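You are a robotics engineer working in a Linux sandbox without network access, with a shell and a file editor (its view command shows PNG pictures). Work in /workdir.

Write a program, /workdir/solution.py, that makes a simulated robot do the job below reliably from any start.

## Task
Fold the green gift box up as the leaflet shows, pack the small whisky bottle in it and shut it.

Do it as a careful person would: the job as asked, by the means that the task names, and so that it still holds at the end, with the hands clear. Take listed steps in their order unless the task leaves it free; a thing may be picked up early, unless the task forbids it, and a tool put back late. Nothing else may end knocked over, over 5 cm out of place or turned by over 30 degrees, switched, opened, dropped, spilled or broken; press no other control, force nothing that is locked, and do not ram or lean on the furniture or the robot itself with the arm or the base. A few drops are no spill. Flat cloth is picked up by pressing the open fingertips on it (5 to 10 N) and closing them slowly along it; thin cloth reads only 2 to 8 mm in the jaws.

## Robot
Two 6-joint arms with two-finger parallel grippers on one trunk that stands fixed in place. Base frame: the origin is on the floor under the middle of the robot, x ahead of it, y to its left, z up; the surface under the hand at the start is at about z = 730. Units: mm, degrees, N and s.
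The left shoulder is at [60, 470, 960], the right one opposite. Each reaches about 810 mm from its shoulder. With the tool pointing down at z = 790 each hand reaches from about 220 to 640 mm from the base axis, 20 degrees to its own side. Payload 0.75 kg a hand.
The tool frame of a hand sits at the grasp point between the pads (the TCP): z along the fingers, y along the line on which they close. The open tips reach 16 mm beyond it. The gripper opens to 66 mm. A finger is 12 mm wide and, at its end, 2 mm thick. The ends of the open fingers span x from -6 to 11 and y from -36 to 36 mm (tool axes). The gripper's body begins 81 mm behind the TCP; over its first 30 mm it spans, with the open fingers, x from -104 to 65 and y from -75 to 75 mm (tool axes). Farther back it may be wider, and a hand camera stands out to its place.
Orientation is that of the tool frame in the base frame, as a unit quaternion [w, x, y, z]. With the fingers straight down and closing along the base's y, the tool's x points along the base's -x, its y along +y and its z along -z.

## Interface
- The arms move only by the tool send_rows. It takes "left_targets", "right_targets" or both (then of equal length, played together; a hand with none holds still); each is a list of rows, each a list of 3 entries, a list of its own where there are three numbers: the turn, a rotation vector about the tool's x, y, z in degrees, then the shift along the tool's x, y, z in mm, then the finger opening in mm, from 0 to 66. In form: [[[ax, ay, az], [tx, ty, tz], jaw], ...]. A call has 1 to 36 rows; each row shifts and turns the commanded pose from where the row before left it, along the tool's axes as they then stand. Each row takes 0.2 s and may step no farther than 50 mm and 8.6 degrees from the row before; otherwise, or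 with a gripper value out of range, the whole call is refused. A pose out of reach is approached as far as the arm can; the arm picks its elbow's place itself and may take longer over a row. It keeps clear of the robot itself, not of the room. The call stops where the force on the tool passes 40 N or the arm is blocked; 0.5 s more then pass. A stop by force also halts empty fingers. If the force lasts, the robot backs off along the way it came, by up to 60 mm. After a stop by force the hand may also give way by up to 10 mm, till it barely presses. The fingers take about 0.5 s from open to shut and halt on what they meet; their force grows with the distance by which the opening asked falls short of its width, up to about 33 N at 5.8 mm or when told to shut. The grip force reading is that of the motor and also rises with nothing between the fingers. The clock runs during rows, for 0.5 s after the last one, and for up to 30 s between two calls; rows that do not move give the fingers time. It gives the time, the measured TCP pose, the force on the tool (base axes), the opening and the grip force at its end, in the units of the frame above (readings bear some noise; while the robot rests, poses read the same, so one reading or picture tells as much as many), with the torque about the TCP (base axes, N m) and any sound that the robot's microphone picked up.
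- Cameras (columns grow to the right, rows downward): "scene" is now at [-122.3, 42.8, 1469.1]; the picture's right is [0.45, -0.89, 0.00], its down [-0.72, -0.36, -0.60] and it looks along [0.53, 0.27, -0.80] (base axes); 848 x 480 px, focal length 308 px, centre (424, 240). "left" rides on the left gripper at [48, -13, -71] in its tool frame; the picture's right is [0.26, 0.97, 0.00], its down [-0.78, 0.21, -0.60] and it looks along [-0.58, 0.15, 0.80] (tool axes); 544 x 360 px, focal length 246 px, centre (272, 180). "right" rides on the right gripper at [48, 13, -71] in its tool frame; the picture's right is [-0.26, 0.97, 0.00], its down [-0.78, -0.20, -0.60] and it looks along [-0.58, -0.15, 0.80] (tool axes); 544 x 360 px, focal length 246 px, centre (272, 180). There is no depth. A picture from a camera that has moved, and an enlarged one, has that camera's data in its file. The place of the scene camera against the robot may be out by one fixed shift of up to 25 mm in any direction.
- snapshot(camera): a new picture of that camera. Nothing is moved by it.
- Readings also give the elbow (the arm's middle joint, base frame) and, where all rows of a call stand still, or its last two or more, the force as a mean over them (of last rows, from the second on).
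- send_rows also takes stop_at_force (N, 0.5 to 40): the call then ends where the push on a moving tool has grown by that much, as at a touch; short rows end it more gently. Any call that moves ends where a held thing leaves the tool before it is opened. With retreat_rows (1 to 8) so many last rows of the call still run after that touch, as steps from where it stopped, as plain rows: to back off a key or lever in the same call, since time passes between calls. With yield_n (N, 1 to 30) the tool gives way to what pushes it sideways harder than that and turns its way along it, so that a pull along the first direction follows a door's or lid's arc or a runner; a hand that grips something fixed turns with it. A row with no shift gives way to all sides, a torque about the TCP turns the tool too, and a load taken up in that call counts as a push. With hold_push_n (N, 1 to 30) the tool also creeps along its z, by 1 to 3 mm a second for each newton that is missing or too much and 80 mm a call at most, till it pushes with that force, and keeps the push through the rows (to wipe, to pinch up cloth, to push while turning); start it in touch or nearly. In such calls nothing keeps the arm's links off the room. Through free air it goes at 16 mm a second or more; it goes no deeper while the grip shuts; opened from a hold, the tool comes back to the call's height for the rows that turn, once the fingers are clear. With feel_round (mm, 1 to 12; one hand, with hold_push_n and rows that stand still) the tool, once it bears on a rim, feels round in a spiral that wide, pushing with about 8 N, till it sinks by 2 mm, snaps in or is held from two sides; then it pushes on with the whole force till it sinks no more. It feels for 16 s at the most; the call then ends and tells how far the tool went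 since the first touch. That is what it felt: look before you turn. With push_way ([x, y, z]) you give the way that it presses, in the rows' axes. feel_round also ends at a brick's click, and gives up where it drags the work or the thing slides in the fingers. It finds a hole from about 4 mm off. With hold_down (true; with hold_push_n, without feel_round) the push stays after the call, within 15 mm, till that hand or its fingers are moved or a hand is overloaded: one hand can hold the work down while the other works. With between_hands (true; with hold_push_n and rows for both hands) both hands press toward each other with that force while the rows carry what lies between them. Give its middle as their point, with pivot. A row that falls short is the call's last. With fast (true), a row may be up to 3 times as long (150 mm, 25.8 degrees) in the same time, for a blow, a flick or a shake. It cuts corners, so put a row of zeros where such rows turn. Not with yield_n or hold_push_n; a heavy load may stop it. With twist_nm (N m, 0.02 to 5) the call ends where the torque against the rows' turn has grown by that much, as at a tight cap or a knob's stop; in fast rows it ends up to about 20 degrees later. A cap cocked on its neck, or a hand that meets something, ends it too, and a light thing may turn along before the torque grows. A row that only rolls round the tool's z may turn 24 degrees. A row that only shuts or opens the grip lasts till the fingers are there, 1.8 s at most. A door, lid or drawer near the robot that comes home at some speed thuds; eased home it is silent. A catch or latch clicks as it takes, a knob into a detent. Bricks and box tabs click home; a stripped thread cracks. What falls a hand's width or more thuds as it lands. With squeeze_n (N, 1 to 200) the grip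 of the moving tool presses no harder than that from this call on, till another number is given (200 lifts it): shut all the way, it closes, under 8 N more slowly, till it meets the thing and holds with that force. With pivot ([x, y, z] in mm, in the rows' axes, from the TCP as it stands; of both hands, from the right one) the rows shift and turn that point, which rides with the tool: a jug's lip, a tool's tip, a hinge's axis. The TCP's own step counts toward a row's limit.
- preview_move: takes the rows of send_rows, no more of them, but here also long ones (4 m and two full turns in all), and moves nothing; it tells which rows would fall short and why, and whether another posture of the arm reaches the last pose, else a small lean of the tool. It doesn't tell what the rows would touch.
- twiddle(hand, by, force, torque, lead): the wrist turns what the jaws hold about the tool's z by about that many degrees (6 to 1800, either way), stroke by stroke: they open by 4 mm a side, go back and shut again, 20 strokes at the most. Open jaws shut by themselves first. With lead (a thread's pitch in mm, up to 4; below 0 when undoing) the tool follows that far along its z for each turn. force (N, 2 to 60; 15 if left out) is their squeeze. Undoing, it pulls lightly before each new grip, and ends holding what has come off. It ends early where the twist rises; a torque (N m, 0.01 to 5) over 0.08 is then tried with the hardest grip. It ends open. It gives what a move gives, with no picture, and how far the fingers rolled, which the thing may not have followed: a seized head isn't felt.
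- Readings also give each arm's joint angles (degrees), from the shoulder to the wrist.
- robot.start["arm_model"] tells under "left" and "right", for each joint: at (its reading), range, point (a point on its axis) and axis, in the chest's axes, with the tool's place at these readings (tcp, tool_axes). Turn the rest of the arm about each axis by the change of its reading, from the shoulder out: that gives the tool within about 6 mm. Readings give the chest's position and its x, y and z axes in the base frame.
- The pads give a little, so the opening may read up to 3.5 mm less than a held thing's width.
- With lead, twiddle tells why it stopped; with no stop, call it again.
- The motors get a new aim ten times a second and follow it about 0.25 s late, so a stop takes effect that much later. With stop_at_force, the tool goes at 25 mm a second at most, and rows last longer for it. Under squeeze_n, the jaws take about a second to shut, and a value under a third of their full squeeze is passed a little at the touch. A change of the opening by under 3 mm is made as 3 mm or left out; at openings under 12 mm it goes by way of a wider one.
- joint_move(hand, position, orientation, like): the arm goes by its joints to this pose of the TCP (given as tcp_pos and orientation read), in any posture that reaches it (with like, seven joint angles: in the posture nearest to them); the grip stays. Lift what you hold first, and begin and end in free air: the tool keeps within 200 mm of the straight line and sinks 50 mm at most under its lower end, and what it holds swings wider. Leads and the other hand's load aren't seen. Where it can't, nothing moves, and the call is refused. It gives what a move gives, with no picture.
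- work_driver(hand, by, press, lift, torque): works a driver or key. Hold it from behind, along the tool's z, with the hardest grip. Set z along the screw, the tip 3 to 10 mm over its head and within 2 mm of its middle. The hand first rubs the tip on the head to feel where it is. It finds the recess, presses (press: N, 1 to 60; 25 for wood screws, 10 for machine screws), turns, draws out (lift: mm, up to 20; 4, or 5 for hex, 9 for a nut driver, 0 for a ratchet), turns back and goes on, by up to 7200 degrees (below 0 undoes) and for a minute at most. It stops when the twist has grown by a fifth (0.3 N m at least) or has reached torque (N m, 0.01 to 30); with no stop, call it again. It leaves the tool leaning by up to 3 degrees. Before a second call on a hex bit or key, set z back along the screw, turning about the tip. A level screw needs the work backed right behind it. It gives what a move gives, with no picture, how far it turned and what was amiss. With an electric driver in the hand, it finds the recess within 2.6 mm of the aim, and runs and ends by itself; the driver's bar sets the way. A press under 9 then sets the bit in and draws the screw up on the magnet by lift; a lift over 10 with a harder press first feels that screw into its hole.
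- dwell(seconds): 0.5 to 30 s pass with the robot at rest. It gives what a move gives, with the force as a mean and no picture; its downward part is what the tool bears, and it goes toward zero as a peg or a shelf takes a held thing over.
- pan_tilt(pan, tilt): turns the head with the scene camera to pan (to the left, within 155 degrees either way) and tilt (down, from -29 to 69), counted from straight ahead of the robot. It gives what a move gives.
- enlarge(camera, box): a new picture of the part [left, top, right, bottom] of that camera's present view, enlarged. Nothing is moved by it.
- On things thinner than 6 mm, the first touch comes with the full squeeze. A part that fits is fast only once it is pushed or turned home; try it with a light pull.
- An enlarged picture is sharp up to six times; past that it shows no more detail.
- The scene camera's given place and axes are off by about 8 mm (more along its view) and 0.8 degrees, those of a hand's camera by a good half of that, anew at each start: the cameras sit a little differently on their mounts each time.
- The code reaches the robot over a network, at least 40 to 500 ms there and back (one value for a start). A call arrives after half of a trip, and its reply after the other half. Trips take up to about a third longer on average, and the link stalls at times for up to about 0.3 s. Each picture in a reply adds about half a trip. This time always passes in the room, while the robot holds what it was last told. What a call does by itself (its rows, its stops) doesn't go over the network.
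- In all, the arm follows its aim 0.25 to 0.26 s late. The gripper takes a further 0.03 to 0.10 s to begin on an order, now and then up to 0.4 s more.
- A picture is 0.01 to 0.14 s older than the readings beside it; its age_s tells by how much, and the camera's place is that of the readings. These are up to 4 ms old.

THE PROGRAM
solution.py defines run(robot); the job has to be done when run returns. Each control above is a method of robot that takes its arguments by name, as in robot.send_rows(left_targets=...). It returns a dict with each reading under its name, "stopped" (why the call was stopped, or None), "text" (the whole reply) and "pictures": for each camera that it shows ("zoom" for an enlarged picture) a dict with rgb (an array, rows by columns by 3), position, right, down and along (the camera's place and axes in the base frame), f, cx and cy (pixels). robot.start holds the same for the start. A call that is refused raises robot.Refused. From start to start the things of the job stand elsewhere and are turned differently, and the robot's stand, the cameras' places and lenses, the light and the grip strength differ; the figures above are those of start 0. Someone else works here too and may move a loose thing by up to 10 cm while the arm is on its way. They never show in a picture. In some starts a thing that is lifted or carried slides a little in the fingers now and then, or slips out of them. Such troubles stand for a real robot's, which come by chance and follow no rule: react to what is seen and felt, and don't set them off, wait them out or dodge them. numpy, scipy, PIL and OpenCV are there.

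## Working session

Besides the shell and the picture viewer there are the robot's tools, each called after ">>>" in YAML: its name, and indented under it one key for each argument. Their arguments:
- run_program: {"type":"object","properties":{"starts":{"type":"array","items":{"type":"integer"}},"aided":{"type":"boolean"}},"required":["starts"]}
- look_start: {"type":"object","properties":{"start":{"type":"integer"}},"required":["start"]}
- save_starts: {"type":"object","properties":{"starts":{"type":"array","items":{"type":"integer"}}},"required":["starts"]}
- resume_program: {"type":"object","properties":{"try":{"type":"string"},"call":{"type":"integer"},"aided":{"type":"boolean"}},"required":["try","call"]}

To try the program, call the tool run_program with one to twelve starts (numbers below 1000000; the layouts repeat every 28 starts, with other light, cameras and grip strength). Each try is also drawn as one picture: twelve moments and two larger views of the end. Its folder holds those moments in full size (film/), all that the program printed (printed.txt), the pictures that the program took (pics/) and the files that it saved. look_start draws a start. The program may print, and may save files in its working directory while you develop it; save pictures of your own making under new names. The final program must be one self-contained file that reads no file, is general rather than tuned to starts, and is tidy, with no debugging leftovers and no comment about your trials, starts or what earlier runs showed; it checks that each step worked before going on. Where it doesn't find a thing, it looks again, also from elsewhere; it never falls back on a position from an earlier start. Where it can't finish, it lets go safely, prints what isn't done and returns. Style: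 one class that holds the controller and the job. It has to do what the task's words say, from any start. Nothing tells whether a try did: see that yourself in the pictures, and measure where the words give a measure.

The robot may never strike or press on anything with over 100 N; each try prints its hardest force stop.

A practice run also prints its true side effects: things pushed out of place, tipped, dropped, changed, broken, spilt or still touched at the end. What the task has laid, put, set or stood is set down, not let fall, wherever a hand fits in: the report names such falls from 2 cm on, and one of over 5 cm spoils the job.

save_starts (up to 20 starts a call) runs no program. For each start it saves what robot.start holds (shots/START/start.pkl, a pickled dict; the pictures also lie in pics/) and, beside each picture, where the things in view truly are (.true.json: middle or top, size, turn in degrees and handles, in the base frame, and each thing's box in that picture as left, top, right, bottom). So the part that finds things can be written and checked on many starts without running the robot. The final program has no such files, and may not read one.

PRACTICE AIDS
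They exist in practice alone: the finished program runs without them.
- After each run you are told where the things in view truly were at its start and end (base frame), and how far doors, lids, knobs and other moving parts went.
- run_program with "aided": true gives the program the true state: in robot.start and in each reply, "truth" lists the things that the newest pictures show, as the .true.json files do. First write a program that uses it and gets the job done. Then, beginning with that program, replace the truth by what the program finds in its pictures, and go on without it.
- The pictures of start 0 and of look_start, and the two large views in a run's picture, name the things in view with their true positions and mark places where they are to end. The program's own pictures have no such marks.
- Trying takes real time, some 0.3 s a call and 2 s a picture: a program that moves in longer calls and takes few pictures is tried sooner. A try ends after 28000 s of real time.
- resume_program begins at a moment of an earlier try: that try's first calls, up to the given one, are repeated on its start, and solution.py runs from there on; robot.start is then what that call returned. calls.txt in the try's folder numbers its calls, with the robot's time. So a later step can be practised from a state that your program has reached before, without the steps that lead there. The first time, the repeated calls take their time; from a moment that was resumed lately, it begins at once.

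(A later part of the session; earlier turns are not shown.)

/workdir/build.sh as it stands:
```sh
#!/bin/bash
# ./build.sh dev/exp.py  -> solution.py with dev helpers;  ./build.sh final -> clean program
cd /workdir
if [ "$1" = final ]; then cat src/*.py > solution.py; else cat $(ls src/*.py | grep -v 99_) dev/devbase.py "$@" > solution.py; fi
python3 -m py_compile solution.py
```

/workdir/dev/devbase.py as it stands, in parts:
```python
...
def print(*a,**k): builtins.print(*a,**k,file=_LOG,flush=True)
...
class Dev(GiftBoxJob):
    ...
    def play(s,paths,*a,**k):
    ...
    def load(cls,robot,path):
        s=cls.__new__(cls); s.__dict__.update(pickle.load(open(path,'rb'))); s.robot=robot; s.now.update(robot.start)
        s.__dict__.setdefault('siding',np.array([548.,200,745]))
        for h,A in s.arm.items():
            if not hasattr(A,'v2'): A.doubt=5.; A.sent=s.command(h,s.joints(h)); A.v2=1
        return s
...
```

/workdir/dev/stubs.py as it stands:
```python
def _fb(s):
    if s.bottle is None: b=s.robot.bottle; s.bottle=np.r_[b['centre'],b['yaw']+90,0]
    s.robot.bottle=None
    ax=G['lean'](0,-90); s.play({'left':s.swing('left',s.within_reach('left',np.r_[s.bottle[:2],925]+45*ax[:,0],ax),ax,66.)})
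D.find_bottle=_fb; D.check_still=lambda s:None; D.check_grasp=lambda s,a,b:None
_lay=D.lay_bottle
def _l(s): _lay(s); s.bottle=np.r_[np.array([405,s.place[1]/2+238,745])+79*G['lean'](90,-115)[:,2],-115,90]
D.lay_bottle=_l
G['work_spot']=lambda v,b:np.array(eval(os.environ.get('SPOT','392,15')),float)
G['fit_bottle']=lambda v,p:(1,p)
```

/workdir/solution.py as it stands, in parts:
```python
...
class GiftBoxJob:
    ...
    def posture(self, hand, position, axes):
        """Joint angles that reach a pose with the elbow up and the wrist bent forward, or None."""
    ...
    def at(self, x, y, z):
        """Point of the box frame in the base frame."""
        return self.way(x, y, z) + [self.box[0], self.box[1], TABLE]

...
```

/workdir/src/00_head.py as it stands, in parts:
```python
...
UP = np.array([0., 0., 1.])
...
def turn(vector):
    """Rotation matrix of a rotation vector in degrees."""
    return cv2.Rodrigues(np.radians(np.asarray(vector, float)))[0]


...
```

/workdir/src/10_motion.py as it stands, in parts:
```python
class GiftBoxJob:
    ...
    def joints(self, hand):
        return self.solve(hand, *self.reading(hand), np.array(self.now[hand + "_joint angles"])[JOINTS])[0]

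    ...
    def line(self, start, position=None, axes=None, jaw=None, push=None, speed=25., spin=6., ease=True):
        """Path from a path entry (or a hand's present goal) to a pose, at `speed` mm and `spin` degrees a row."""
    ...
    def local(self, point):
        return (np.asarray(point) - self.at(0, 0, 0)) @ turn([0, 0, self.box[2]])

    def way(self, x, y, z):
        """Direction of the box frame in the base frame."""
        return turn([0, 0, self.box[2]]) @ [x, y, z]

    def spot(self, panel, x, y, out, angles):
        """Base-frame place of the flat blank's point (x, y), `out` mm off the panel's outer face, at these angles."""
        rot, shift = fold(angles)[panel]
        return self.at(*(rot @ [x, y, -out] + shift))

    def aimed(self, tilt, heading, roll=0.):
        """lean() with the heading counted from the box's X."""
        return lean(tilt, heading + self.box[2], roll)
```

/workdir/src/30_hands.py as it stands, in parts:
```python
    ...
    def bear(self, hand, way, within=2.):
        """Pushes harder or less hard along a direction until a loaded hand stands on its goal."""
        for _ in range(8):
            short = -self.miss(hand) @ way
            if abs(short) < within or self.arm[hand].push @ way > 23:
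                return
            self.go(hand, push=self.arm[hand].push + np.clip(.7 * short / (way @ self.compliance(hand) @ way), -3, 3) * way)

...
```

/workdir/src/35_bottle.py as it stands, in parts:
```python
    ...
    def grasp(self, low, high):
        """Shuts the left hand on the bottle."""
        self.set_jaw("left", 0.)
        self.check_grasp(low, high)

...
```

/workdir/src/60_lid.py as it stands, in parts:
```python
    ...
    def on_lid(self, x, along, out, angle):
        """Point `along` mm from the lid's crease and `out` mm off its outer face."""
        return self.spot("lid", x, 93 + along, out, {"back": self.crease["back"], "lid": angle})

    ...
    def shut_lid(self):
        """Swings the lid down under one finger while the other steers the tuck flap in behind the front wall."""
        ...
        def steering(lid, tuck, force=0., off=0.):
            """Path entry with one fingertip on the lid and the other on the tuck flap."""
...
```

```bash
cd /workdir && for s in 31 55 42 49 28 46 50; do echo "--- $s"; sed -n '/== lid and tuck 0/,$p' runs/060_start$s/log.txt | grep -v -E "find_bottle|move_bottle|set_down|grasp|fold_tuck|pinch|release|slide_box|bottle \[" | sed -E 's/ +/ /g; s/\{.*//' | cut -c1-170; done
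```

```text
--- 31
#411 == lid and tuck 0
#417 box [389.9 13.7 -91.5] err [10.8 0.7 -0. ] | 
#432 box [387.6 15. -91.5] err [11.1 1.8 0.3] lid:-31/nan tuck:52/nan | 
#432 == packing the bottle 0
#442 box [387.2 15. -91.4] err [10.5 1.8 0.3] | 
#449 box [386.7 14.6 -91.3] err [10.7 1.9 0.1] | 
#449 == lid 0
#453 shut_lid back=92 lid=47 r at [ -0.8 -43.3 98. ] miss [-0.8 2.5 3. ] E [ 0.3 -1.1 -2.4] w 56.1
#454 box [385.7 14. -91.8] err [10.1 1.4 0.1] | 
#456 go press l at [-10.3 59.3 1.3] miss [-4.3 0.3 -3.8] E [ 0.9 0.3 -6.9] w 0.0
#457 go press l at [-10.3 59.1 1.3] miss [-4.3 0.1 -3.7] E [ 0.1 0.1 -10.1] w 0.0
#458 shut_lid lid=65 tuck=46 r at [-11.3 -60.7 75.4] miss [-11.3 -31.6 0.4] E [-2.9 10.1 -7.4] w 36.5
lid: the tuck flap does not fold
#467 box [375. 20.4 -87.7] err [10.5 1.9 0.5] lid:28/31 tuck:48/46 | lid=31 
#467 == lid 1
#467 == placing the box 0
#480 box [395.9 18.8 -94.5] err [10.4 0.7 -0.1] | 
#484 shut_lid lid=53 r at [ 0.2 -48. 93.9] miss [ 0.2 -2.2 -1. ] E [-0.4 -0.2 -0.2] w 55.7
#485 box [395.4 19.4 -94.6] err [ 9.9 1.2 -0.1] | 
#490 go press l at [-11.6 59.3 1.3] miss [-5.6 0.3 -3.7] E [ 1.5 0.7 -7.4] w 0.0
#491 go press l at [-11.7 59.2 1.3] miss [-5.7 0.2 -3.7] E [ 0.1 0.1 -10.1] w 0.0
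lid: the right hand cannot reach [362. 22. 822.]
#500 box [383.2 20.4 -85.6] err [10.7 2. 0.5] lid:28/31 tuck:45/46 | lid=31 
#500 == lid 2
#505 shut_lid lid=52 tuck=52 r at [ 0.3 -46.8 93.6] miss [ 0.3 -1. -1.4] E [-0.1 -0.5 0.2] w 55.7
#506 box [382.2 19.3 -86. ] err [10. 1. -0.] | 
#509 go press l at [-10.8 60.8 1.3] miss [-4.8 1.8 -3.7] E [ 1. -0.1 -6.9] w 0.0
#510 go press l at [-10.8 60.8 1.3] miss [-4.8 1.8 -3.8] E [-0. -0. -9.9] w 0.0
lid: the right hand cannot reach [349. 17. 823.]
#519 box [373.7 19.6 -79.9] err [10.6 2.2 0.2] lid:28/31 tuck:53/52 | lid=31 
#519 == lid 3
#519 == placing the box 0
#532 box [397.8 20. -94.6] err [10.7 1.7 -0.2] | 
#537 shut_lid lid=53 r at [ -0.5 -47.4 93.5] miss [-0.5 -1.6 -1.5] E [ 0.3 -0.6 0.3] w 55.7
#538 box [396.9 18.9 -94.6] err [ 9.9 0.6 -0.1] | 
#544 go press lid=51 l at [-10.9 58.5 1.1] miss [-4.9 -0.5 -3.9] E [ 1.4 0.8 -7.3] w 0.0
#545 go press l at [-11. 58.3 1.2] miss [-5. -0.7 -3.9] E [ 0.1 0.1 -10.1] w 0.0
#546 shut_lid lid=63 tuck=112 r at [ -1.4 -34.3 72.3] miss [-1.4 -5.2 -2.8] E [ 0.4 2.1 -0.7] w 25.5
#547 shut_lid lid=78 tuck=109 r at [ -0.3 -39.1 48.5] miss [-0.3 -3.1 -4.7] E [ 1.1 1.2 -0.3] w 26.4
#548 go bear r at [ 0.2 -39.1 48.8] miss [ 0.2 -3.1 -4.4] E [0.6 1.4 0.8] w 26.4
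#549 go bear r at [ 0.1 -39. 49. ] miss [ 0.1 -3. -4.3] E [0.7 1.4 2.1] w 26.2
#550 go bear r at [ -0. -38.8 50.4] miss [-0. -2.8 -2.8] E [0.3 1.7 2.5] w 26.0
#551 go bear tuck=114 r at [ -0.2 -37.8 51.5] miss [-0.2 -1.8 -1.8] E [0.3 1.6 3. ] w 26.0
#552 shut_lid lid=89 tuck=91 r at [ 0.9 -49.9 42.2] miss [0.9 3.8 0.6] E [ 0.1 -0.7 -1. ] w 35.9
#560 box [394.7 19.4 -92.9] err [10.4 1.9 0.2] lid:88/89 tuck:84/90 | 
END OK 560 t 1141.8 
--- 55
#498 == lid and tuck 0
#503 box [394.3 -14.7 -89.2] err [ 1.6 -1.6 -0.3] | 
#517 box [394.4 -14.1 -90. ] err [ 2.4 -2. -0.7] lid:-31/nan tuck:53/nan | 
#517 == packing the bottle 0
#517 == placing the box 0
#530 box [388.5 -9.5 -90.6] err [ 1. -2. -0.3] | 
#539 box [388.9 -9.4 -90.6] err [ 0.9 -1.9 0.1] | 
#546 box [386.8 -7.9 -90.5] err [ 1.3 -2.4 -0.1] | 
#546 == lid 0
#553 shut_lid back=92 lid=47 r at [ -2.3 -47. 98.4] miss [-2.3 -1.3 3.4] E [ 0.1 -0.3 -3.1] w 56.0
#554 box [379.5 -4.9 -94.5] err [ 0.8 -1.6 -0.3] | 
#556 go press l at [-11.4 59. 1.1] miss [-5.4 -0. -3.9] E [ 1.6 0.8 -7.5] w 0.0
#557 go press l at [-11.4 58.9 1.1] miss [-5.4 -0.1 -3.9] E [ 0. 0. -10.] w 0.0
#558 shut_lid lid=41 tuck=98 r at [ -8.7 -26.5 95.2] miss [-8.7 2.6 20.2] E [ -1.6 3.9 -14.8] w 38.5
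lid: the tuck flap does not fold
#567 box [363.9 5.3 -89. ] err [ 1.4 -1.2 -0.1] lid:16/17 tuck:55/53 | lid=17 tuck=53 
#567 == lid 1
#567 == placing the box 0
#580 box [391.8 -9.7 -89.3] err [ 1.3 -1.2 -0.4] | 
#588 shut_lid lid=52 r at [ 0.1 -46.6 94.7] miss [ 0.1 -0.8 -0.3] E [-0.2 -0.4 -0.6] w 56.0
#589 box [391.1 -11.5 -89. ] err [ 0.8 -2.9 0. ] | 
#592 go press l at [-11. 60.4 1.1] miss [-5. 1.4 -3.9] E [ 1.2 0.2 -7.1] w 0.0
#593 go press l at [-11. 60.4 1.1] miss [-5. 1.4 -3.9] E [ -0. -0. -10.] w 0.0
#594 shut_lid lid=64 tuck=114 r at [ 0.4 -33.5 72.2] miss [ 0.4 -4.4 -2.8] E [-0.6 2.6 -1.2] w 25.5
#595 shut_lid lid=78 tuck=108 r at [ 0.5 -38.9 49.2] miss [ 0.5 -2.9 -4. ] E [ 0.4 1.5 -0.7] w 26.9
#596 go bear r at [ 0.5 -39.2 49. ] miss [ 0.5 -3.2 -4.2] E [0.3 1.6 0.8] w 27.3
#597 go bear tuck=110 r at [ 0.4 -38.4 49.5] miss [ 0.4 -2.4 -3.8] E [0.5 1.4 2.3] w 27.3
#598 go bear r at [ 0.6 -38.3 49.8] miss [ 0.6 -2.3 -3.5] E [0.3 1.5 3.3] w 26.9
#599 go bear tuck=115 r at [ 0.6 -36.7 51. ] miss [ 0.6 -0.7 -2.2] E [0.4 1.2 4.1] w 27.3
#600 go bear r at [ 0.6 -36.7 51. ] miss [ 0.6 -0.7 -2.2] E [0.4 1.2 4.9] w 26.9
#601 go bear tuck=118 r at [ 0.4 -35.6 52. ] miss [ 0.4 0.4 -1.2] E [0.4 0.9 5.4] w 27.3
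#602 shut_lid lid=88 tuck=91 r at [ -1.2 -52.1 44.1] miss [-1.2 1.6 2.5] E [ 0.2 -0.3 -0.3] w 37.1
#610 box [386.8 -14.1 -90.8] err [ 0.8 -1. -0.1] lid:89/88 tuck:83/nan | 
END OK 610 t 1189.5 
--- 42
#418 == lid and tuck 0
#423 box [392.7 -14.8 -89.2] err [-1. -0.9 -0.4] | 
#437 box [394.1 -13.7 -89.1] err [-0.9 -1.1 -0.5] lid:-30/nan tuck:53/nan | 
#437 == packing the bottle 0
#437 == placing the box 0
#450 box [388.7 -7.7 -89.9] err [-1.3 -1.2 -0.6] | 
#461 box [389.1 -8.2 -89.6] err [-1.5 -1.6 0.1] | 
#468 box [387.3 -7.3 -89.8] err [-1.2 -1.1 -0.1] | 
#468 == lid 0
#476 shut_lid lid=48 r at [ -1.3 -48.1 94.5] miss [-1.3 -2.4 -0.5] E [ 0.3 -0.3 -0.4] w 56.1
#477 box [379.4 -4.8 -94.3] err [-1.8 -0.9 -0.5] | 
lid: the box has moved under the hand
#483 box [379.6 -4.7 -94. ] err [-0.9 -0.7 -0. ] lid:12/nan tuck:55/52 | 
#483 == lid 1
#491 shut_lid r at [ -0.4 -44.1 95.9] miss [-0.4 1.7 1. ] E [ 0.3 -1.1 -1.1] w 56.1
#492 box [378.8 -3.8 -94.6] err [-2. -0.2 -0.4] | 
#494 go press l at [-9.9 58.5 0.7] miss [-3.9 -0.5 -4.3] E [ 0.8 0.5 -6.7] w 0.0
#495 go press l at [-9.8 58.5 0.7] miss [-3.8 -0.5 -4.3] E [-0.1 -0. -9.9] w 0.0
#496 shut_lid lid=65 tuck=112 r at [ -0.5 -34.2 71.3] miss [-0.5 -5.1 -3.8] E [ 0.3 2.1 -0. ] w 25.8
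#497 shut_lid lid=79 tuck=109 r at [ -0.1 -38.6 47.4] miss [-0.1 -2.6 -5.8] E [1.7 0.6 1. ] w 26.4
#498 go bear r at [ -0.2 -38.6 47.2] miss [-0.2 -2.6 -6. ] E [1.8 0.6 3.2] w 26.4
#499 go bear tuck=112 r at [ -0.3 -37.9 47.8] miss [-0.3 -1.9 -5.5] E [1.9 0.5 5.1] w 26.1
#500 go bear r at [ 0.6 -37.8 49.1] miss [ 0.6 -1.8 -4.2] E [0.8 1.1 5.7] w 26.1
#501 go bear tuck=116 r at [ -0.2 -36.2 50.2] miss [-0.2 -0.2 -3.1] E [1.3 0.5 7. ] w 26.1
#502 go bear tuck=118 r at [ -0.3 -35.2 50.9] miss [-0.3 0.8 -2.3] E [1.4 0.4 7.8] w 26.1
#503 go bear r at [ -0.4 -34.9 51.3] miss [-0.4 1.1 -2. ] E [1.5 0.3 8.5] w 26.1
#504 shut_lid lid=86 tuck=94 r at [ -1.9 -50.9 47.5] miss [-1.9 2.8 5.9] E [-0.3 -0.1 -0.9] w 38.4
#512 box [376.1 -6.7 -93.2] err [-1.9 -0.7 -0.3] lid:85/86 tuck:88/nan | 
END OK 512 t 1023.0 
--- 49
#380 == lid and tuck 0
#387 box [386.4 -27. -89.2] err [ 1.2 -3.2 -0.1] | 
#401 box [385.9 -26.4 -89.2] err [-0.1 -2.9 0.8] lid:-32/nan tuck:54/53 | 
#401 == packing the bottle 0
#411 box [385.8 -26.9 -89. ] err [ 1.6 -3.5 -0.3] | 
#418 box [384.4 -27.4 -89.1] err [ 1.8 -4.4 -0.9] | 
#418 == lid 0
#418 == placing the box 0
#431 box [390.8 -19. -91.4] err [ 1.8 -3.8 -0.7] | 
#437 shut_lid lid=49 r at [ -0.6 -46. 94.4] miss [-0.6 -0.3 -0.6] E [ 0.4 -0.8 -0.1] w 55.9
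#438 box [386.5 -18.8 -93. ] err [ 1.2 -3.5 -0.4] | 
lid: the left hand cannot reach [446. -16. 735.]
#448 box [375.8 -16.2 -86.2] err [ 1.7 -1.4 -0.5] lid:17/20 tuck:56/53 | lid=20 
#448 == lid 1
#455 shut_lid lid=51 r at [ -1. -45. 95.4] miss [-1. 0.8 0.4] E [ 0.6 -1.1 -0.6] w 55.9
#456 box [375.1 -18. -85.7] err [ 1. -3.1 -0.1] | 
#458 go press l at [-10.9 60.7 0.9] miss [-4.9 1.7 -4.1] E [ 1.1 0.1 -6.9] w 0.0
#459 go press l at [-10.9 60.7 0.9] miss [-4.9 1.7 -4.2] E [ 0. 0. -10.] w 0.0
#460 shut_lid lid=62 tuck=113 r at [ -1.4 -32. 73.5] miss [-1.4 -2.9 -1.6] E [ 0.5 1.8 -1. ] w 25.5
#461 shut_lid lid=76 r at [ -1.8 -37.1 51.7] miss [-1.8 -1.1 -1.6] E [ 1.4 0.6 -1.1] w 25.8
#462 shut_lid lid=91 tuck=88 r at [ 1.4 -54.3 39.7] miss [ 1.4 -0.6 -1.9] E [-0.2 0.1 -4.7] w 38.4
#471 box [373. -19.9 -87.8] err [ 1.5 -1.4 -0.3] lid:88/91 tuck:85/nan | 
END OK 471 t 1029.4 
--- 28
#397 == lid and tuck 0
#406 box [393.3 5.9 -91. ] err [ 5.3 -0.6 -0.2] | 
#422 box [390.9 6.3 -90.7] err [ 4.4 -0.2 0.4] lid:-31/nan tuck:53/nan | 
#422 == packing the bottle 0
packing the bottle: the bottle is not in the hand
#434 box [391.3 5.9 -90.4] err [ 4.8 -0.6 0.7] | 
#434 == packing the bottle 1
#445 box [391.2 5.6 -90.6] err [ 4.8 -1. 0.4] | 
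#452 box [390.5 6.2 -90.2] err [ 5.3 -0.7 0.4] | 
#452 == lid 0
#456 shut_lid back=92 lid=51 r at [ -1.5 -46.1 94.7] miss [-1.5 -0.3 -0.3] E [ 0.9 -1. -0.1] w 55.9
#457 box [389.3 5.9 -90.9] err [ 4.3 -0.9 -0.1] | 
#463 go press l at [-9.8 59. 1.2] miss [-3.8 0. -3.8] E [ 0.8 0.3 -6.9] w 0.0
#464 go press l at [-9.8 59. 1.2] miss [-3.8 -0. -3.8] E [ 0. 0. -10.] w 0.0
#465 shut_lid lid=64 tuck=109 r at [ -2.1 -33.2 73. ] miss [-2.1 -4.1 -2. ] E [ 0.7 1.9 -0.8] w 27.0
#466 shut_lid lid=77 tuck=102 r at [ -2.6 -39.8 50.7] miss [-2.6 -3.8 -2.5] E [ 1.4 1.4 -1.1] w 27.2
#467 go bear r at [ -2.6 -39.8 50.4] miss [-2.6 -3.8 -2.8] E [ 1.6 1.3 -0. ] w 27.2
#468 go bear r at [ -2.7 -39.6 50.8] miss [-2.7 -3.6 -2.5] E [1.6 1.3 0.7] w 27.2
#469 go bear r at [ -2.5 -39.5 50.8] miss [-2.5 -3.5 -2.5] E [1.4 1.3 1.5] w 27.2
#470 go bear r at [ -2.3 -39.5 50.7] miss [-2.3 -3.5 -2.5] E [1.4 1.4 2.3] w 27.0
#471 go bear r at [ -2.3 -39.3 50.8] miss [-2.3 -3.3 -2.4] E [1.4 1.3 3.2] w 27.0
#472 go bear r at [ -1.6 -39.2 52.1] miss [-1.6 -3.2 -1.1] E [0.3 2. 2.6] w 27.0
#473 shut_lid lid=90 tuck=90 r at [ 0. -52.1 42.3] miss [0. 1.6 0.7] E [ 0.1 -0.3 -1.1] w 36.7
#481 box [386.6 5.4 -90.2] err [ 4.6 -0.4 -0.2] lid:87/90 tuck:84/nan | 
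END OK 481 t 1045.4 
--- 46
#375 == lid and tuck 0
#382 box [389. 25.2 -89.6] err [ 5. -2.9 -0.4] | 
#399 box [386.4 27.1 -89.5] err [ 4.4 -2.2 -0.2] lid:-31/-34 tuck:54/54 | 
#399 == packing the bottle 0
#399 == placing the box 0
#412 box [389.2 23.2 -88.8] err [ 4.7 -3. 0.1] | 
#425 box [389. 22.5 -89.1] err [ 4.7 -3.5 -0.1] | 
#432 box [388.6 23.5 -88.8] err [ 5.1 -2.7 0.1] | 
#432 == lid 0
#436 shut_lid back=92 lid=50 r at [ -1.8 -47.4 94.3] miss [-1.8 -1.6 -0.7] E [ 0.8 -0.8 0.1] w 56.1
#437 box [384.8 21.9 -91.1] err [ 3.9 -4.3 -1.1] | 
#443 go press l at [-11.1 58.5 1.3] miss [-5.1 -0.5 -3.8] E [ 1.6 0.8 -7.4] w 0.0
#444 go press l at [-11.1 58.4 1.4] miss [-5.1 -0.6 -3.6] E [ 0.1 0.1 -10.2] w 0.0
#445 shut_lid lid=61 tuck=109 r at [ -1.3 -33.6 74.7] miss [-1.3 -4.5 -0.3] E [-0.5 2.7 -2.6] w 26.2
#446 shut_lid lid=77 tuck=103 r at [ -0.5 -40.9 49.3] miss [-0.5 -4.9 -3.9] E [ 0.3 2.1 -1.3] w 26.5
#447 go bear r at [ -0.6 -40.8 49.7] miss [-0.6 -4.8 -3.6] E [ 0.2 2.2 -0.3] w 26.2
#448 go bear tuck=106 r at [ -0.6 -40.2 50.4] miss [-0.6 -4.2 -2.8] E [0.1 2.2 0.5] w 26.0
#449 go bear r at [ -0.7 -40. 50.1] miss [-0.7 -4. -3.2] E [0.4 1.9 1.9] w 26.0
#450 go bear r at [ -0.7 -40. 50.1] miss [-0.7 -4. -3.2] E [0.4 1.9 2.9] w 26.0
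#451 go bear r at [ -0.7 -39.4 52.3] miss [-0.7 -3.4 -0.9] E [-0.3 2.4 2.4] w 26.0
#452 shut_lid lid=89 tuck=91 r at [ -0.2 -52.7 41.7] miss [-0.2 1. 0.2] E [ 0.3 -0.3 -0.4] w 38.6
#460 box [380.5 21.2 -91.6] err [ 4. -3.3 -0.5] lid:85/89 tuck:83/nan | 
END OK 460 t 1010.8 
--- 50
#423 == lid and tuck 0
#432 box [382.6 21.1 -91.4] err [ 1.6 1.6 -0.6] | 
#446 box [382.3 22.5 -90.9] err [ 1.3 2. -0.2] lid:-32/nan tuck:55/54 | 
#446 == packing the bottle 0
#456 box [382.1 22.3 -90.9] err [ 1.2 1.8 -0.2] | 
#463 box [381.3 22.7 -90.3] err [ 2.3 2. -0.3] | 
#463 == lid 0
#468 shut_lid back=92 lid=51 r at [ -1.3 -45.6 94.4] miss [-1.3 0.1 -0.6] E [ 1. -1.1 0.2] w 56.1
#469 box [378.9 22.4 -91. ] err [ 1.3 1.8 -0.6] | 
#471 go press l at [-10.7 58.8 1.6] miss [-4.7 -0.2 -3.4] E [ 1.5 0.7 -7.5] w 0.0
#472 go press l at [-10.7 58.7 1.6] miss [-4.7 -0.3 -3.4] E [ 0. 0. -10.] w 0.0
#473 shut_lid lid=64 tuck=110 r at [ -2.9 -34.8 72.6] miss [-2.9 -5.7 -2.5] E [ 1.1 2. -0.5] w 26.1
#474 shut_lid lid=78 tuck=106 r at [ -1.7 -40.1 49.6] miss [-1.7 -4.1 -3.6] E [ 1.2 1.5 -0.8] w 26.4
#475 go bear r at [ -1.8 -40.1 49.7] miss [-1.8 -4.1 -3.5] E [1.3 1.4 0.4] w 26.1
#476 go bear r at [ -1.8 -39.4 49.8] miss [-1.8 -3.4 -3.4] E [1.5 1.2 1.6] w 26.1
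#477 go bear r at [ -1.7 -39.4 49.8] miss [-1.7 -3.4 -3.4] E [1.4 1.2 2.7] w 25.7
#478 go bear r at [ -1.6 -39.2 51.1] miss [-1.6 -3.2 -2.2] E [0.9 1.6 2.9] w 25.7
#479 go bear r at [ -1.5 -39. 51.2] miss [-1.5 -3. -2.1] E [0.8 1.6 3.5] w 25.7
#480 go bear r at [ -1.5 -38.9 51.3] miss [-1.5 -2.9 -2. ] E [0.8 1.6 4.2] w 25.7
#481 shut_lid lid=89 tuck=90 r at [ -0.8 -52.1 43.2] miss [-0.8 1.6 1.6] E [ 0.3 -0.3 -0.9] w 38.6
#489 box [375.1 17.3 -90.2] err [ 1.1 1.5 -0.2] lid:87/nan tuck:84/nan | 
END OK 489 t 1084.7 
```

```bash
cd /workdir && cat dev/dry.py | head -120; python3 - <<'E'
import pickle,numpy as np
np.set_printoptions(precision=1,suppress=True,linewidth=200)
for s,lo in((31,449),(55,546),(49,431)):
    J=pickle.load(open(f'runs/060_start{s}/joints.pkl','rb'))
    print(s)
    for e in J:
        if e['n']>lo and e['h']=='right' and e['by'][0]=='shut_lid': print(e['n'],e['q'],'goal',e['goal'],'F',e['F'])
E
```

```text
# dry run of solution.py on a kinematic mock (vision stubbed); reports clearances.  usage: dry.py [-q] start... | runs/xxx/state_y.pkl
import sys,os,pickle,json,glob,numpy as np,builtins,types
from scipy.spatial.transform import Rotation as Rot
args=[a if a.isdigit() else os.path.abspath(a) for a in sys.argv[1:] if a[0]!='-']; QUIET='-q' in sys.argv; LIM=int(os.environ.get('LIM',15))
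os.makedirs('/tmp/dry',exist_ok=True); src=open('/workdir/solution.py').read()
os.chdir('/tmp/dry'); G={'__name__':'sol'}; exec(compile(src,'solution.py','exec'),G)
sys.path.insert(0,'/workdir/dev'); from hand import *
import hand as HM
GAP=float(os.environ.get('GAP',15))
class Mock:
    class Refused(Exception): pass
    def __init__(s,arg):
        s.start=pickle.load(open(f'/workdir/shots/{arg if arg.isdigit() else int(arg.split("_start")[1].split("/")[0])%28}/start.pkl','rb')); s.bottle=None
        if arg.isdigit():
            T=json.load(open(glob.glob(f'/workdir/shots/{arg}/pics/*scene.true.json')[0]))['things']; s.box=np.array([*T[0]['centre'][:2],T[0]['yaw']])
            s.bottle=[t for t in T if 'whisky' in t['name']][0]
        else:
            st=pickle.load(open(arg,'rb')); s.start.update(st['now'])
        s.r=dict(s.start); s.n=0; s.t=0; s.worst={}
        s.k=G['GiftBoxJob'].__new__(G['GiftBoxJob']); G['GiftBoxJob'].__init__(s.k,s)
        if not arg.isdigit():
            for h in s.k.arm: s.k.arm[h].sent=st['arm'][h].sent
        s.cmd={h:[a.sent[0]-16*a.sent[1][:,2],a.sent[1]] for h,a in s.k.arm.items()}; s.q={h:a.q for h,a in s.k.arm.items()}; s.jaw={h:s.r[h+'_grip_width'] for h in s.q}
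    def rep(s,**k):
        s.n+=1; return {**s.r,'stopped':None,'text':'heard: click' if 'squeeze_n' in k.pop('a',{}) else '','pictures':{},**k}
    def send_rows(s,**a):
        nr=max(len(v) for k,v in a.items() if k.endswith('targets')); assert nr<=36; w={}; job=G.get('JOB')
        pl=G['fold'](job.crease); P=[]
        if job.box is not None:
            for n in G['PANELS']:
                o=np.array(G['PANELS'][n][2],float); o=np.concatenate([np.linspace(u,v,8) for u,v in zip(o,np.roll(o,1,0))]); o=np.concatenate([o.mean(0)+(o-o.mean(0))*f for f in (1,.8,.6,.4,.2)])
                P.append(np.c_[o,0*o[:,0]]@pl[n][0].T+pl[n][1])
            tree=cKDTree(np.concatenate(P)@G['turn']([0,0,job.box[2]]).T+job.at(0,0,0))
        for i in range(nr):
            B={}
            for h in s.q:
                p,R=s.cmd[h]
                if h+'_targets' in a:
                    r=a[h+'_targets'][i]; assert np.linalg.norm(r[0])<=8.6 and np.linalg.norm(r[1])<=50 and 0<=r[2]<=66
                    p=p+R@r[1]; R=R@Rot.from_rotvec(np.radians(r[0])).as_matrix(); s.cmd[h]=[p,R]; s.jaw[h]=r[2]
                    s.q[h],m=s.k.solve(h,p+16*R[:,2],R,s.q[h]); w['reach '+h]=min(w.get('reach '+h,99),5-m if m>1 else 99)
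                    x=Rot.from_matrix(R).as_quat(); q=s.q[h]
                    s.r.update({h+'_tcp_pos':p.tolist(),h+'_orientation':[x[3],*x[:3]],h+'_grip_width':r[2],h+'_joint angles':[*q[:2],0,*q[2:]]})
                tip,R,pts,_=s.k.chain(h,s.q[h]+job.arm[h].offset); tip=tip+job.arm[h].shift; tip[2]=max(tip[2],730)
                B[h]=(tip,R,s.jaw[h],pts)
            for h,(tip,R,jaw,_) in B.items():
                if len(P): w['box '+h]=min(w.get('box '+h,99),tree.query(BODY[h]@R.T+tip,distance_upper_bound=40)[0].min()-4)
                if s.bottle:
                    c=(cloud(h,tip,R,jaw)-s.bottle['centre'])@G['turn']([0,0,s.bottle['yaw']])
                    w['bottle '+h]=min(w.get('bottle '+h,99),*[np.linalg.norm(np.maximum(np.abs(c-[0,0,z])-e,0),axis=1).min() for z,e in((-18,[29,14.5,48]),(48,[12,12,18]))])
                if job.bottle is not None and job.bottle[4] and not np.abs(job.bottle[:3]-job.siding).max()>1 and any(job.crease.values()) and job.crease['lid']>-20:
                    c=(cloud(h,tip,R,jaw)-job.bottle[:3])@G['turn']([0,0,job.bottle[3]])
                    w['parked']=min(w.get('parked',99),*[np.linalg.norm(np.maximum(np.abs(c-[z,0,0])-e,0),axis=1).min() for z,e in((-18,[48,29,14.5]),(48,[18,12,12]))])
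                w['sing '+h]=min(w.get('sing '+h,99),abs(s.q[h][4]))
            HM.TEE=349-GAP; HM.POST=349+GAP
            for k,v in clearances(B).items(): w[k]=min(w.get(k,999),v)
        s.t+=nr*.2+.6
        bad={k:round(float(v)) for k,v in w.items() if v<8}
        f=sys._getframe(); names=[]
        while f: names.append(f.f_code.co_name); f=f.f_back
        names=[n for n in names if n not in('send_rows','call','play','go','run','<module>','settle','<lambda>','stages','logged','in_place','square_up','ensure','bring','prepare','raise_walls','fold_all_ears','roll_sides','fold_lid_flaps','pack','shut')]
        if bad and not QUIET: builtins.print('call',s.n+1,names[::-1],bad)
        for k,v in w.items():
            if v<s.worst.get(k,(LIM,))[0]: s.worst[k]=(round(float(v)),names[-1] if names else '',s.n+1)
        return s.rep(a=a)
    def pan_tilt(s,**k): return s.rep()
    def snapshot(s,**k): return s.rep()
    def dwell(s,**k): return s.rep()
D=G['Dev']; G['FRICTION']*=0; G['SAG']*=0; D.learn=lambda s,h:None
def locate(s,*a,**k):
    if s.box is None: s.box=s.robot.box
    if a and a[0]=={'front':(0,80)}: s.crease['front']=40
    s.seen=s.overview=types.SimpleNamespace(source='scene'); s.robot.n+=1; return 0.
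D.locate=locate; D.look=lambda s,source,*a,**k:(s.robot.rep(),types.SimpleNamespace(source=source))[1]; D.sighting=lambda s,v:v; D.adjust=lambda s:None; D.peek=lambda s,*a,**k:None
if os.path.exists('/workdir/dev/stubs.py'): exec(open('/workdir/dev/stubs.py').read())
_row=G['GiftBoxJob'].row
def row(s,h,position,axes,jaw,push):
    G['JOB']=s; return _row(s,h,position,axes,jaw,push*0+1e-9*push)
G['GiftBoxJob'].row=row
for arg in args:
    m=Mock(arg); G['_LOG'].seek(0); G['_LOG'].truncate()
    try: G['run'](m); print(arg[-22:],open('log.txt').read().split('\nEND')[-1][:40].split('\n')[0] if '\nEND FAILED' in open('log.txt').read() else 'ok','calls',m.n,'time',round(m.t),m.worst)
    except G['Failed'] as e: print(arg,'FAILED',e,m.n,m.worst)
31
453 [ 58.5  50.   51.9   2.2  81.6 -28.8] goal [ 58.8  49.9  52.8   2.   81.  -28.5] F [2.8, 2.4, -1.1]
458 [ 69.5  45.1  69.9 -25.3  63.   -5.9] goal [ 66.5  45.5  69.9 -27.1  62.   -6.3] F [-11.0, 3.2, 5.0]
484 [ 58.4  52.9  47.2   2.3  83.7 -26. ] goal [ 58.3  53.   46.8   2.   83.9 -25.8] F [7.8, 11.6, -0.6]
505 [ 59.1  50.   52.8   2.3  81.3 -33.8] goal [ 59.1  49.7  53.2   2.   80.8 -33.9] F [6.0, 8.2, -1.2]
537 [ 58.2  54.1  45.    2.5  84.9 -25.9] goal [ 58.2  53.7  45.5   2.   84.5 -25.8] F [7.7, 11.8, -1.8]
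546 [ 66.1  48.7  63.9 -25.8  65.4  -6.2] goal [ 65.8  48.5  63.9 -26.4  65.4  -5.9] F [1.3, 8.9, -1.1]
547 [ 70.4  50.8  69.5 -41.6  61.7   9.4] goal [ 70.2  50.5  69.5 -42.2  62.    9.7] F [-1.8, 2.6, 1.9]
552 [ 58.6  55.8  51.7   2.   75.8 -24.8] goal [ 58.9  56.   51.4   2.   76.2 -25.1] F [1.5, 1.1, 3.2]
55
553 [ 59.4  45.3  61.2  -0.8  73.2 -29.1] goal [ 59.2  45.3  61.7  -0.9  72.7 -29.1] F [5.4, 7.2, -0.4]
558 [ 68.4  41.6  73.8 -31.5  57.3  -0.9] goal [ 68.2  43.3  74.5 -31.   57.3  -0.7] F [-1.0, 2.4, 8.5]
588 [ 58.6  45.4  61.6  -0.7  72.9 -30.9] goal [ 58.6  45.4  61.6  -0.9  72.8 -30.9] F [6.7, 9.5, -1.0]
594 [ 66.4  41.2  78.9 -30.6  52.6  -6.7] goal [ 66.2  41.   78.9 -31.3  52.2  -6.3] F [0.1, 5.8, -0.6]
595 [ 71.   43.5  84.9 -49.9  48.7  13.9] goal [ 70.9  43.1  84.9 -50.5  48.8  13.9] F [-1.4, 0.8, 3.7]
602 [ 59.3  48.4  66.3  -1.   64.8 -30.2] goal [ 59.3  48.5  66.5  -0.9  64.8 -30.6] F [-0.1, 1.1, 2.6]
49
437 [ 58.4  43.4  65.2  -0.4  70.4 -30.1] goal [ 58.4  43.2  65.4  -0.5  70.3 -30.3] F [6.6, 9.3, -1.0]
455 [ 59.7  41.5  68.5  -0.6  68.8 -33.8] goal [ 59.7  41.3  69.   -0.6  68.6 -34.2] F [6.8, 8.5, -0.5]
460 [ 67.6  37.5  85.5 -31.8  48.   -7.5] goal [ 67.3  37.2  85.8 -32.1  47.6  -7.7] F [0.8, 6.4, -1.8]
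461 [ 72.1  39.8  91.5 -52.3  44.3  14.7] goal [ 72.1  39.6  91.8 -52.9  44.5  14.7] F [-0.5, 2.2, 4.0]
462 [ 60.3  44.9  73.8  -0.7  60.6 -33.3] goal [ 60.3  44.7  73.6  -0.6  60.5 -34.1] F [-2.9, -5.2, 9.6]
```

```bash
cd /workdir && cp -r src bak/src_060
cat dev/stubs.py; cat dev/hand.py | head -60
python3 - <<'E'
import sys; sys.path.insert(0,'dev'); from sub import sub
sub('60','''            """Path entry with the rear finger behind the lid's top."""
            axes = self.aimed(np.interp(lid, [-15, 45], [28, 0]), 180)
            tip = self.on_lid(0, 99.3, 1 + off, lid) + self.way(*turn([max(lid, 0), 0, 0]) @ [0, 0, -13])
            return tip + self.way(0, -28, 0), axes, 56., self.way(0, -1, -1) * max(lid, 0) / 80
''','''            """Path entry with the rear finger behind the lid's top; it rubs downward, which keeps the box from sliding."""
            axes, below = self.aimed(np.interp(lid, [-15, 45], [28, 12]), 180), np.interp(lid, [-25, 30, 54], [10, 19, 21.3])
            tip = self.on_lid(0, 99.3, 1 + off, lid) - below * self.way(*turn([max(lid, 0), 0, 0]) @ UP)
            return tip + self.way(0, -32, 0), axes, 64., self.way(0, -1, -1) * max(lid, 0) / 80
''',
'''self.spot("tuck", 0, 213, 1.5 + off, angles)
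            across = self.local(upper) - self.local(lower)
            axes = turn(self.way(np.degrees(np.arctan2(across[2], across[1])), 0, 0)) @ self.aimed(0, 180)
''','''self.spot("tuck", 0, 213 + 2 * off, 1.5 + off, angles)
            across = self.local(upper) - self.local(lower)
            tilt = np.degrees(np.arctan2(across[2], across[1]))
            axes = turn(self.way(tilt, 0, 0)) @ self.aimed(np.interp(tilt, [-10, 20], [12, 0]), 180)
''',
'''        path = self.line(hand, *steering(57, rest, 0, 4)[:3], speed=6., ease=False)
        self.play({hand: path + [steering(*entry) for entry in np.linspace((58, rest, 0), (62, 112, 1.5), 12)]}, free=False)
''','''        entries = np.r_[np.linspace((56, rest, 0, 9), (58, rest, 0, 2), 4), np.linspace((58, rest, 0, 0), (62, 112, 1.5, 0), 12)]
        path = self.line(hand, *steering(*entries[0]), speed=4., spin=3.)
        self.play({hand: path + [steering(*entry) for entry in entries]}, free=False)
''',
'''        self.bear(hand, -UP)
''','''        self.bear(hand, -UP, within=3.)
''',
'''        self.play({hand: path}, free=False)
        self.crease.update(lid=90, tuck=90)
''','''        self.play({hand: path}, free=False)
        self.bear(hand, -UP, within=1.)
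        self.crease.update(lid=90, tuck=90)
''')
sub('70','(85, 100)','(82, 100)')
E
cat > dev/e43.py <<'E'
def run(robot):
    import os
    j=Dev.load(robot,os.environ['ST']); j.box=np.array(eval(os.environ['BOX']),float); j.crease['tuck']=float(os.environ.get('TUCK',50)); j.shut_lid()
E
./build.sh dev/e43.py
export ST=/workdir/runs/060_start31/state_449.pkl
for b in 388,0,-90 388,30,-90 400,30,-95 400,30,-85 375,30,-90 388,-20,-90 400,-20,-95 400,-20,-85 370,-20,-90 360,0,-90; do echo -n "$b "; BOX=$b GAP=0 LIM=25 python3 dev/dry.py -q $ST | cut -c22-; done
```

```text
def _fb(s):
    if s.bottle is None: b=s.robot.bottle; s.bottle=np.r_[b['centre'],b['yaw']+90,0]
    s.robot.bottle=None
    ax=G['lean'](0,-90); s.play({'left':s.swing('left',s.within_reach('left',np.r_[s.bottle[:2],925]+45*ax[:,0],ax),ax,66.)})
D.find_bottle=_fb; D.check_still=lambda s:None; D.check_grasp=lambda s,a,b:None
_lay=D.lay_bottle
def _l(s): _lay(s); s.bottle=np.r_[np.array([405,s.place[1]/2+238,745])+79*G['lean'](90,-115)[:,2],-115,90]
D.lay_bottle=_l
G['work_spot']=lambda v,b:np.array(eval(os.environ.get('SPOT','392,15')),float)
G['fit_bottle']=lambda v,p:(1,p)
import numpy as np
from scipy.spatial import cKDTree
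def _box(x0,x1,y0,y1,z0,z1,st=9):
    g=[np.linspace(a,b,int(np.ceil((b-a)/st))+1) for a,b in((x0,x1),(y0,y1),(z0,z1))]; P=np.stack(np.meshgrid(*g),-1).reshape(-1,3)
    return P[((P==[x0,y0,z0])|(P==[x1,y1,z1])).any(1)]
BODY={h:np.r_[_box(-32,32,-75,75,-125,-97),_box(-35,30,-35,35,-216,-125),_box(32,65,s*13-15,s*13+15,-125,-85),_box(-104,-35,-22,22,-158,-112)] for h,s in(('left',-1),('right',1))}
def fingers(jaw,d0=0):
    P=[]
    for d in np.arange(d0,98,5.):
        w=min(6+d*.345,30); t=min(1.8+d*.345,26)
        for x in np.linspace(-w,w,int(w/4)+2):
            for y in(0,t): P+=[(x,jaw/2+y,-d),(x,-jaw/2-y,-d)]
    return np.array(P)
def cloud(h,tip,R,jaw,d0=0): return np.r_[fingers(jaw,d0),BODY[h]]@R.T+tip
def clearances(B):
    o={};C={}
    for h,(tip,R,jaw,pts) in B.items():
        C[h]=cloud(h,tip,R,jaw); b=BODY[h]@R.T+tip
        o['table '+h]=b[:,2].min()-730
        c=C[h]; o['plate '+h]=np.hypot(np.maximum(c[:,0]-187,0),np.maximum(np.maximum(c[:,2]-835,0),0)).min()
        o['tees '+h]=np.hypot(np.maximum(c[:,1]+TEE,0),np.maximum(c[:,2]-785,0)).min()
        o['post '+h]=np.linalg.norm([np.maximum(POST-c[:,1],0),np.maximum(c[:,2]-776,0),np.maximum(350-c[:,0],0)],axis=0).min()
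    o['hands']=cKDTree(C['left']).query(C['right'],distance_upper_bound=60)[0].min()
    for h,g in(('left','right'),('right','left')):
        F=np.linspace(B[h][3][2],B[h][0]-216*B[h][1][:,2],20); o['fore '+h]=cKDTree(F).query(C[g])[0].min()-45
    return o
TEE=315
388,0,-90 l ok calls 14 time 42 {'box right': (17, 'shut_lid', 2), 'box left': (15, 'shut_lid', 6)}
388,30,-90 l ok calls 14 time 42 {'box right': (17, 'shut_lid', 2), 'box left': (15, 'shut_lid', 6)}
400,30,-95 l ok calls 14 time 42 {'box right': (17, 'shut_lid', 2), 'box left': (15, 'shut_lid', 6)}
400,30,-85 l ok calls 14 time 42 {'box right': (17, 'shut_lid', 2), 'box left': (15, 'shut_lid', 6)}
375,30,-90 l ok calls 14 time 42 {'box right': (17, 'shut_lid', 2), 'box left': (15, 'shut_lid', 6), 'plate right': (16, 'shut_lid', 9)}
388,-20,-90 l ok calls 14 time 42 {'box right': (17, 'shut_lid', 2), 'box left': (15, 'shut_lid', 6)}
400,-20,-95 rt31/state_449.pkl FAILED the left hand cannot reach [488.  25. 856.] 4 {'box right': (17, 'shut_lid', 2)}
400,-20,-85 l ok calls 14 time 42 {'box right': (17, 'shut_lid', 2), 'box left': (15, 'shut_lid', 6)}
370,-20,-90 l ok calls 14 time 42 {'box right': (17, 'shut_lid', 2), 'box left': (15, 'shut_lid', 6), 'plate right': (11, 'shut_lid', 9)}
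360,0,-90 l ok calls 14 time 42 {'box right': (17, 'shut_lid', 2), 'box left': (15, 'shut_lid', 6), 'plate right': (1, 'shut_lid', 9)}
```

```bash
cd /workdir && cat > /tmp/f.py <<'E'
import pickle,numpy as np,types,os
os.chdir('/tmp/dry'); G={}; exec(open('/workdir/solution.py').read(),G); import builtins
globals().update({k:G[k] for k in('lean','UP','turn')})
for st in('060_start49/state_418','060_start31/state_449'):
  j=G['Dev'].load(types.SimpleNamespace(start={}),f'/workdir/runs/{st}.pkl'); A=j.arm['left']; print(A.limits.T)
  for t,h in((36,-28),(36,-18),(42,-28),(42,-18),(40,-12)):
    o=[]
    for b in((386,-19,-93),(400,-20,-95),(400,-30,-97),(375,30,-84)):
        j.box=np.array(b,float); q=j.posture('left',j.at(-6,59,5)-A.shift,j.aimed(t,h,180)); o.append(None if q is None else q[2:].round().tolist())
    print(t,h,o)
E
python3 /tmp/f.py
```

```text
[[-175. -104.    2. -175. -105. -175.]
 [ 175.   70.  178.  175.  126.  175.]]
36 -28 [None, None, None, [71.0, 45.0, 54.0, 77.0]]
36 -18 [[52.0, 41.0, 58.0, 89.0], [41.0, 39.0, 64.0, 91.0], None, [79.0, 49.0, 45.0, 81.0]]
42 -28 [None, None, None, [72.0, 53.0, 55.0, 70.0]]
42 -18 [[54.0, 49.0, 58.0, 82.0], [43.0, 46.0, 64.0, 85.0], None, [80.0, 59.0, 46.0, 71.0]]
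40 -12 [[60.0, 48.0, 51.0, 86.0], [51.0, 46.0, 56.0, 88.0], [44.0, 44.0, 60.0, 90.0], [84.0, 60.0, 40.0, 75.0]]
[[-175. -104.    2. -175. -105. -175.]
 [ 175.   70.  178.  175.  126.  175.]]
36 -28 [None, None, None, [71.0, 45.0, 54.0, 77.0]]
36 -18 [[52.0, 41.0, 58.0, 89.0], [41.0, 39.0, 64.0, 91.0], None, [79.0, 49.0, 45.0, 81.0]]
42 -28 [None, None, None, [72.0, 53.0, 55.0, 70.0]]
42 -18 [[54.0, 49.0, 58.0, 82.0], [44.0, 46.0, 64.0, 85.0], None, [80.0, 59.0, 46.0, 71.0]]
40 -12 [[60.0, 48.0, 51.0, 86.0], [51.0, 46.0, 56.0, 88.0], [44.0, 44.0, 60.0, 90.0], [84.0, 60.0, 40.0, 75.0]]
```

```bash
cd /workdir && python3 - <<'E'
import sys; sys.path.insert(0,'dev'); from sub import sub
sub('60','self.aimed(36, -28, 180)','self.aimed(38, -17, 180)')
E
./build.sh dev/e43.py
export ST=/workdir/runs/060_start31/state_449.pkl
for b in 388,0,-90 400,30,-95 400,-20,-95 400,-30,-95 ; do echo -n "$b "; BOX=$b GAP=0 LIM=45 python3 dev/dry.py -q $ST | cut -c22-; done
```

```text
388,0,-90 l ok calls 14 time 42 {'box right': (17, 'shut_lid', 2), 'box left': (5, 'shut_lid', 6), 'table left': (29, 'shut_lid', 6), 'hands': (33, 'shut_lid', 10), 'plate right': (29, 'shut_lid', 9)}
400,30,-95 l ok calls 14 time 42 {'box right': (17, 'shut_lid', 2), 'box left': (5, 'shut_lid', 6), 'table left': (29, 'shut_lid', 6), 'hands': (33, 'shut_lid', 10), 'plate right': (39, 'shut_lid', 9)}
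400,-20,-95 l ok calls 14 time 42 {'box right': (17, 'shut_lid', 2), 'box left': (5, 'shut_lid', 6), 'table left': (29, 'shut_lid', 6), 'hands': (33, 'shut_lid', 10), 'plate right': (39, 'shut_lid', 9)}
400,-30,-95 l ok calls 14 time 42 {'box right': (17, 'shut_lid', 2), 'box left': (7, 'shut_lid', 10), 'table left': (32, 'shut_lid', 12), 'hands': (32, 'shut_lid', 10), 'plate right': (39, 'shut_lid', 9)}
```

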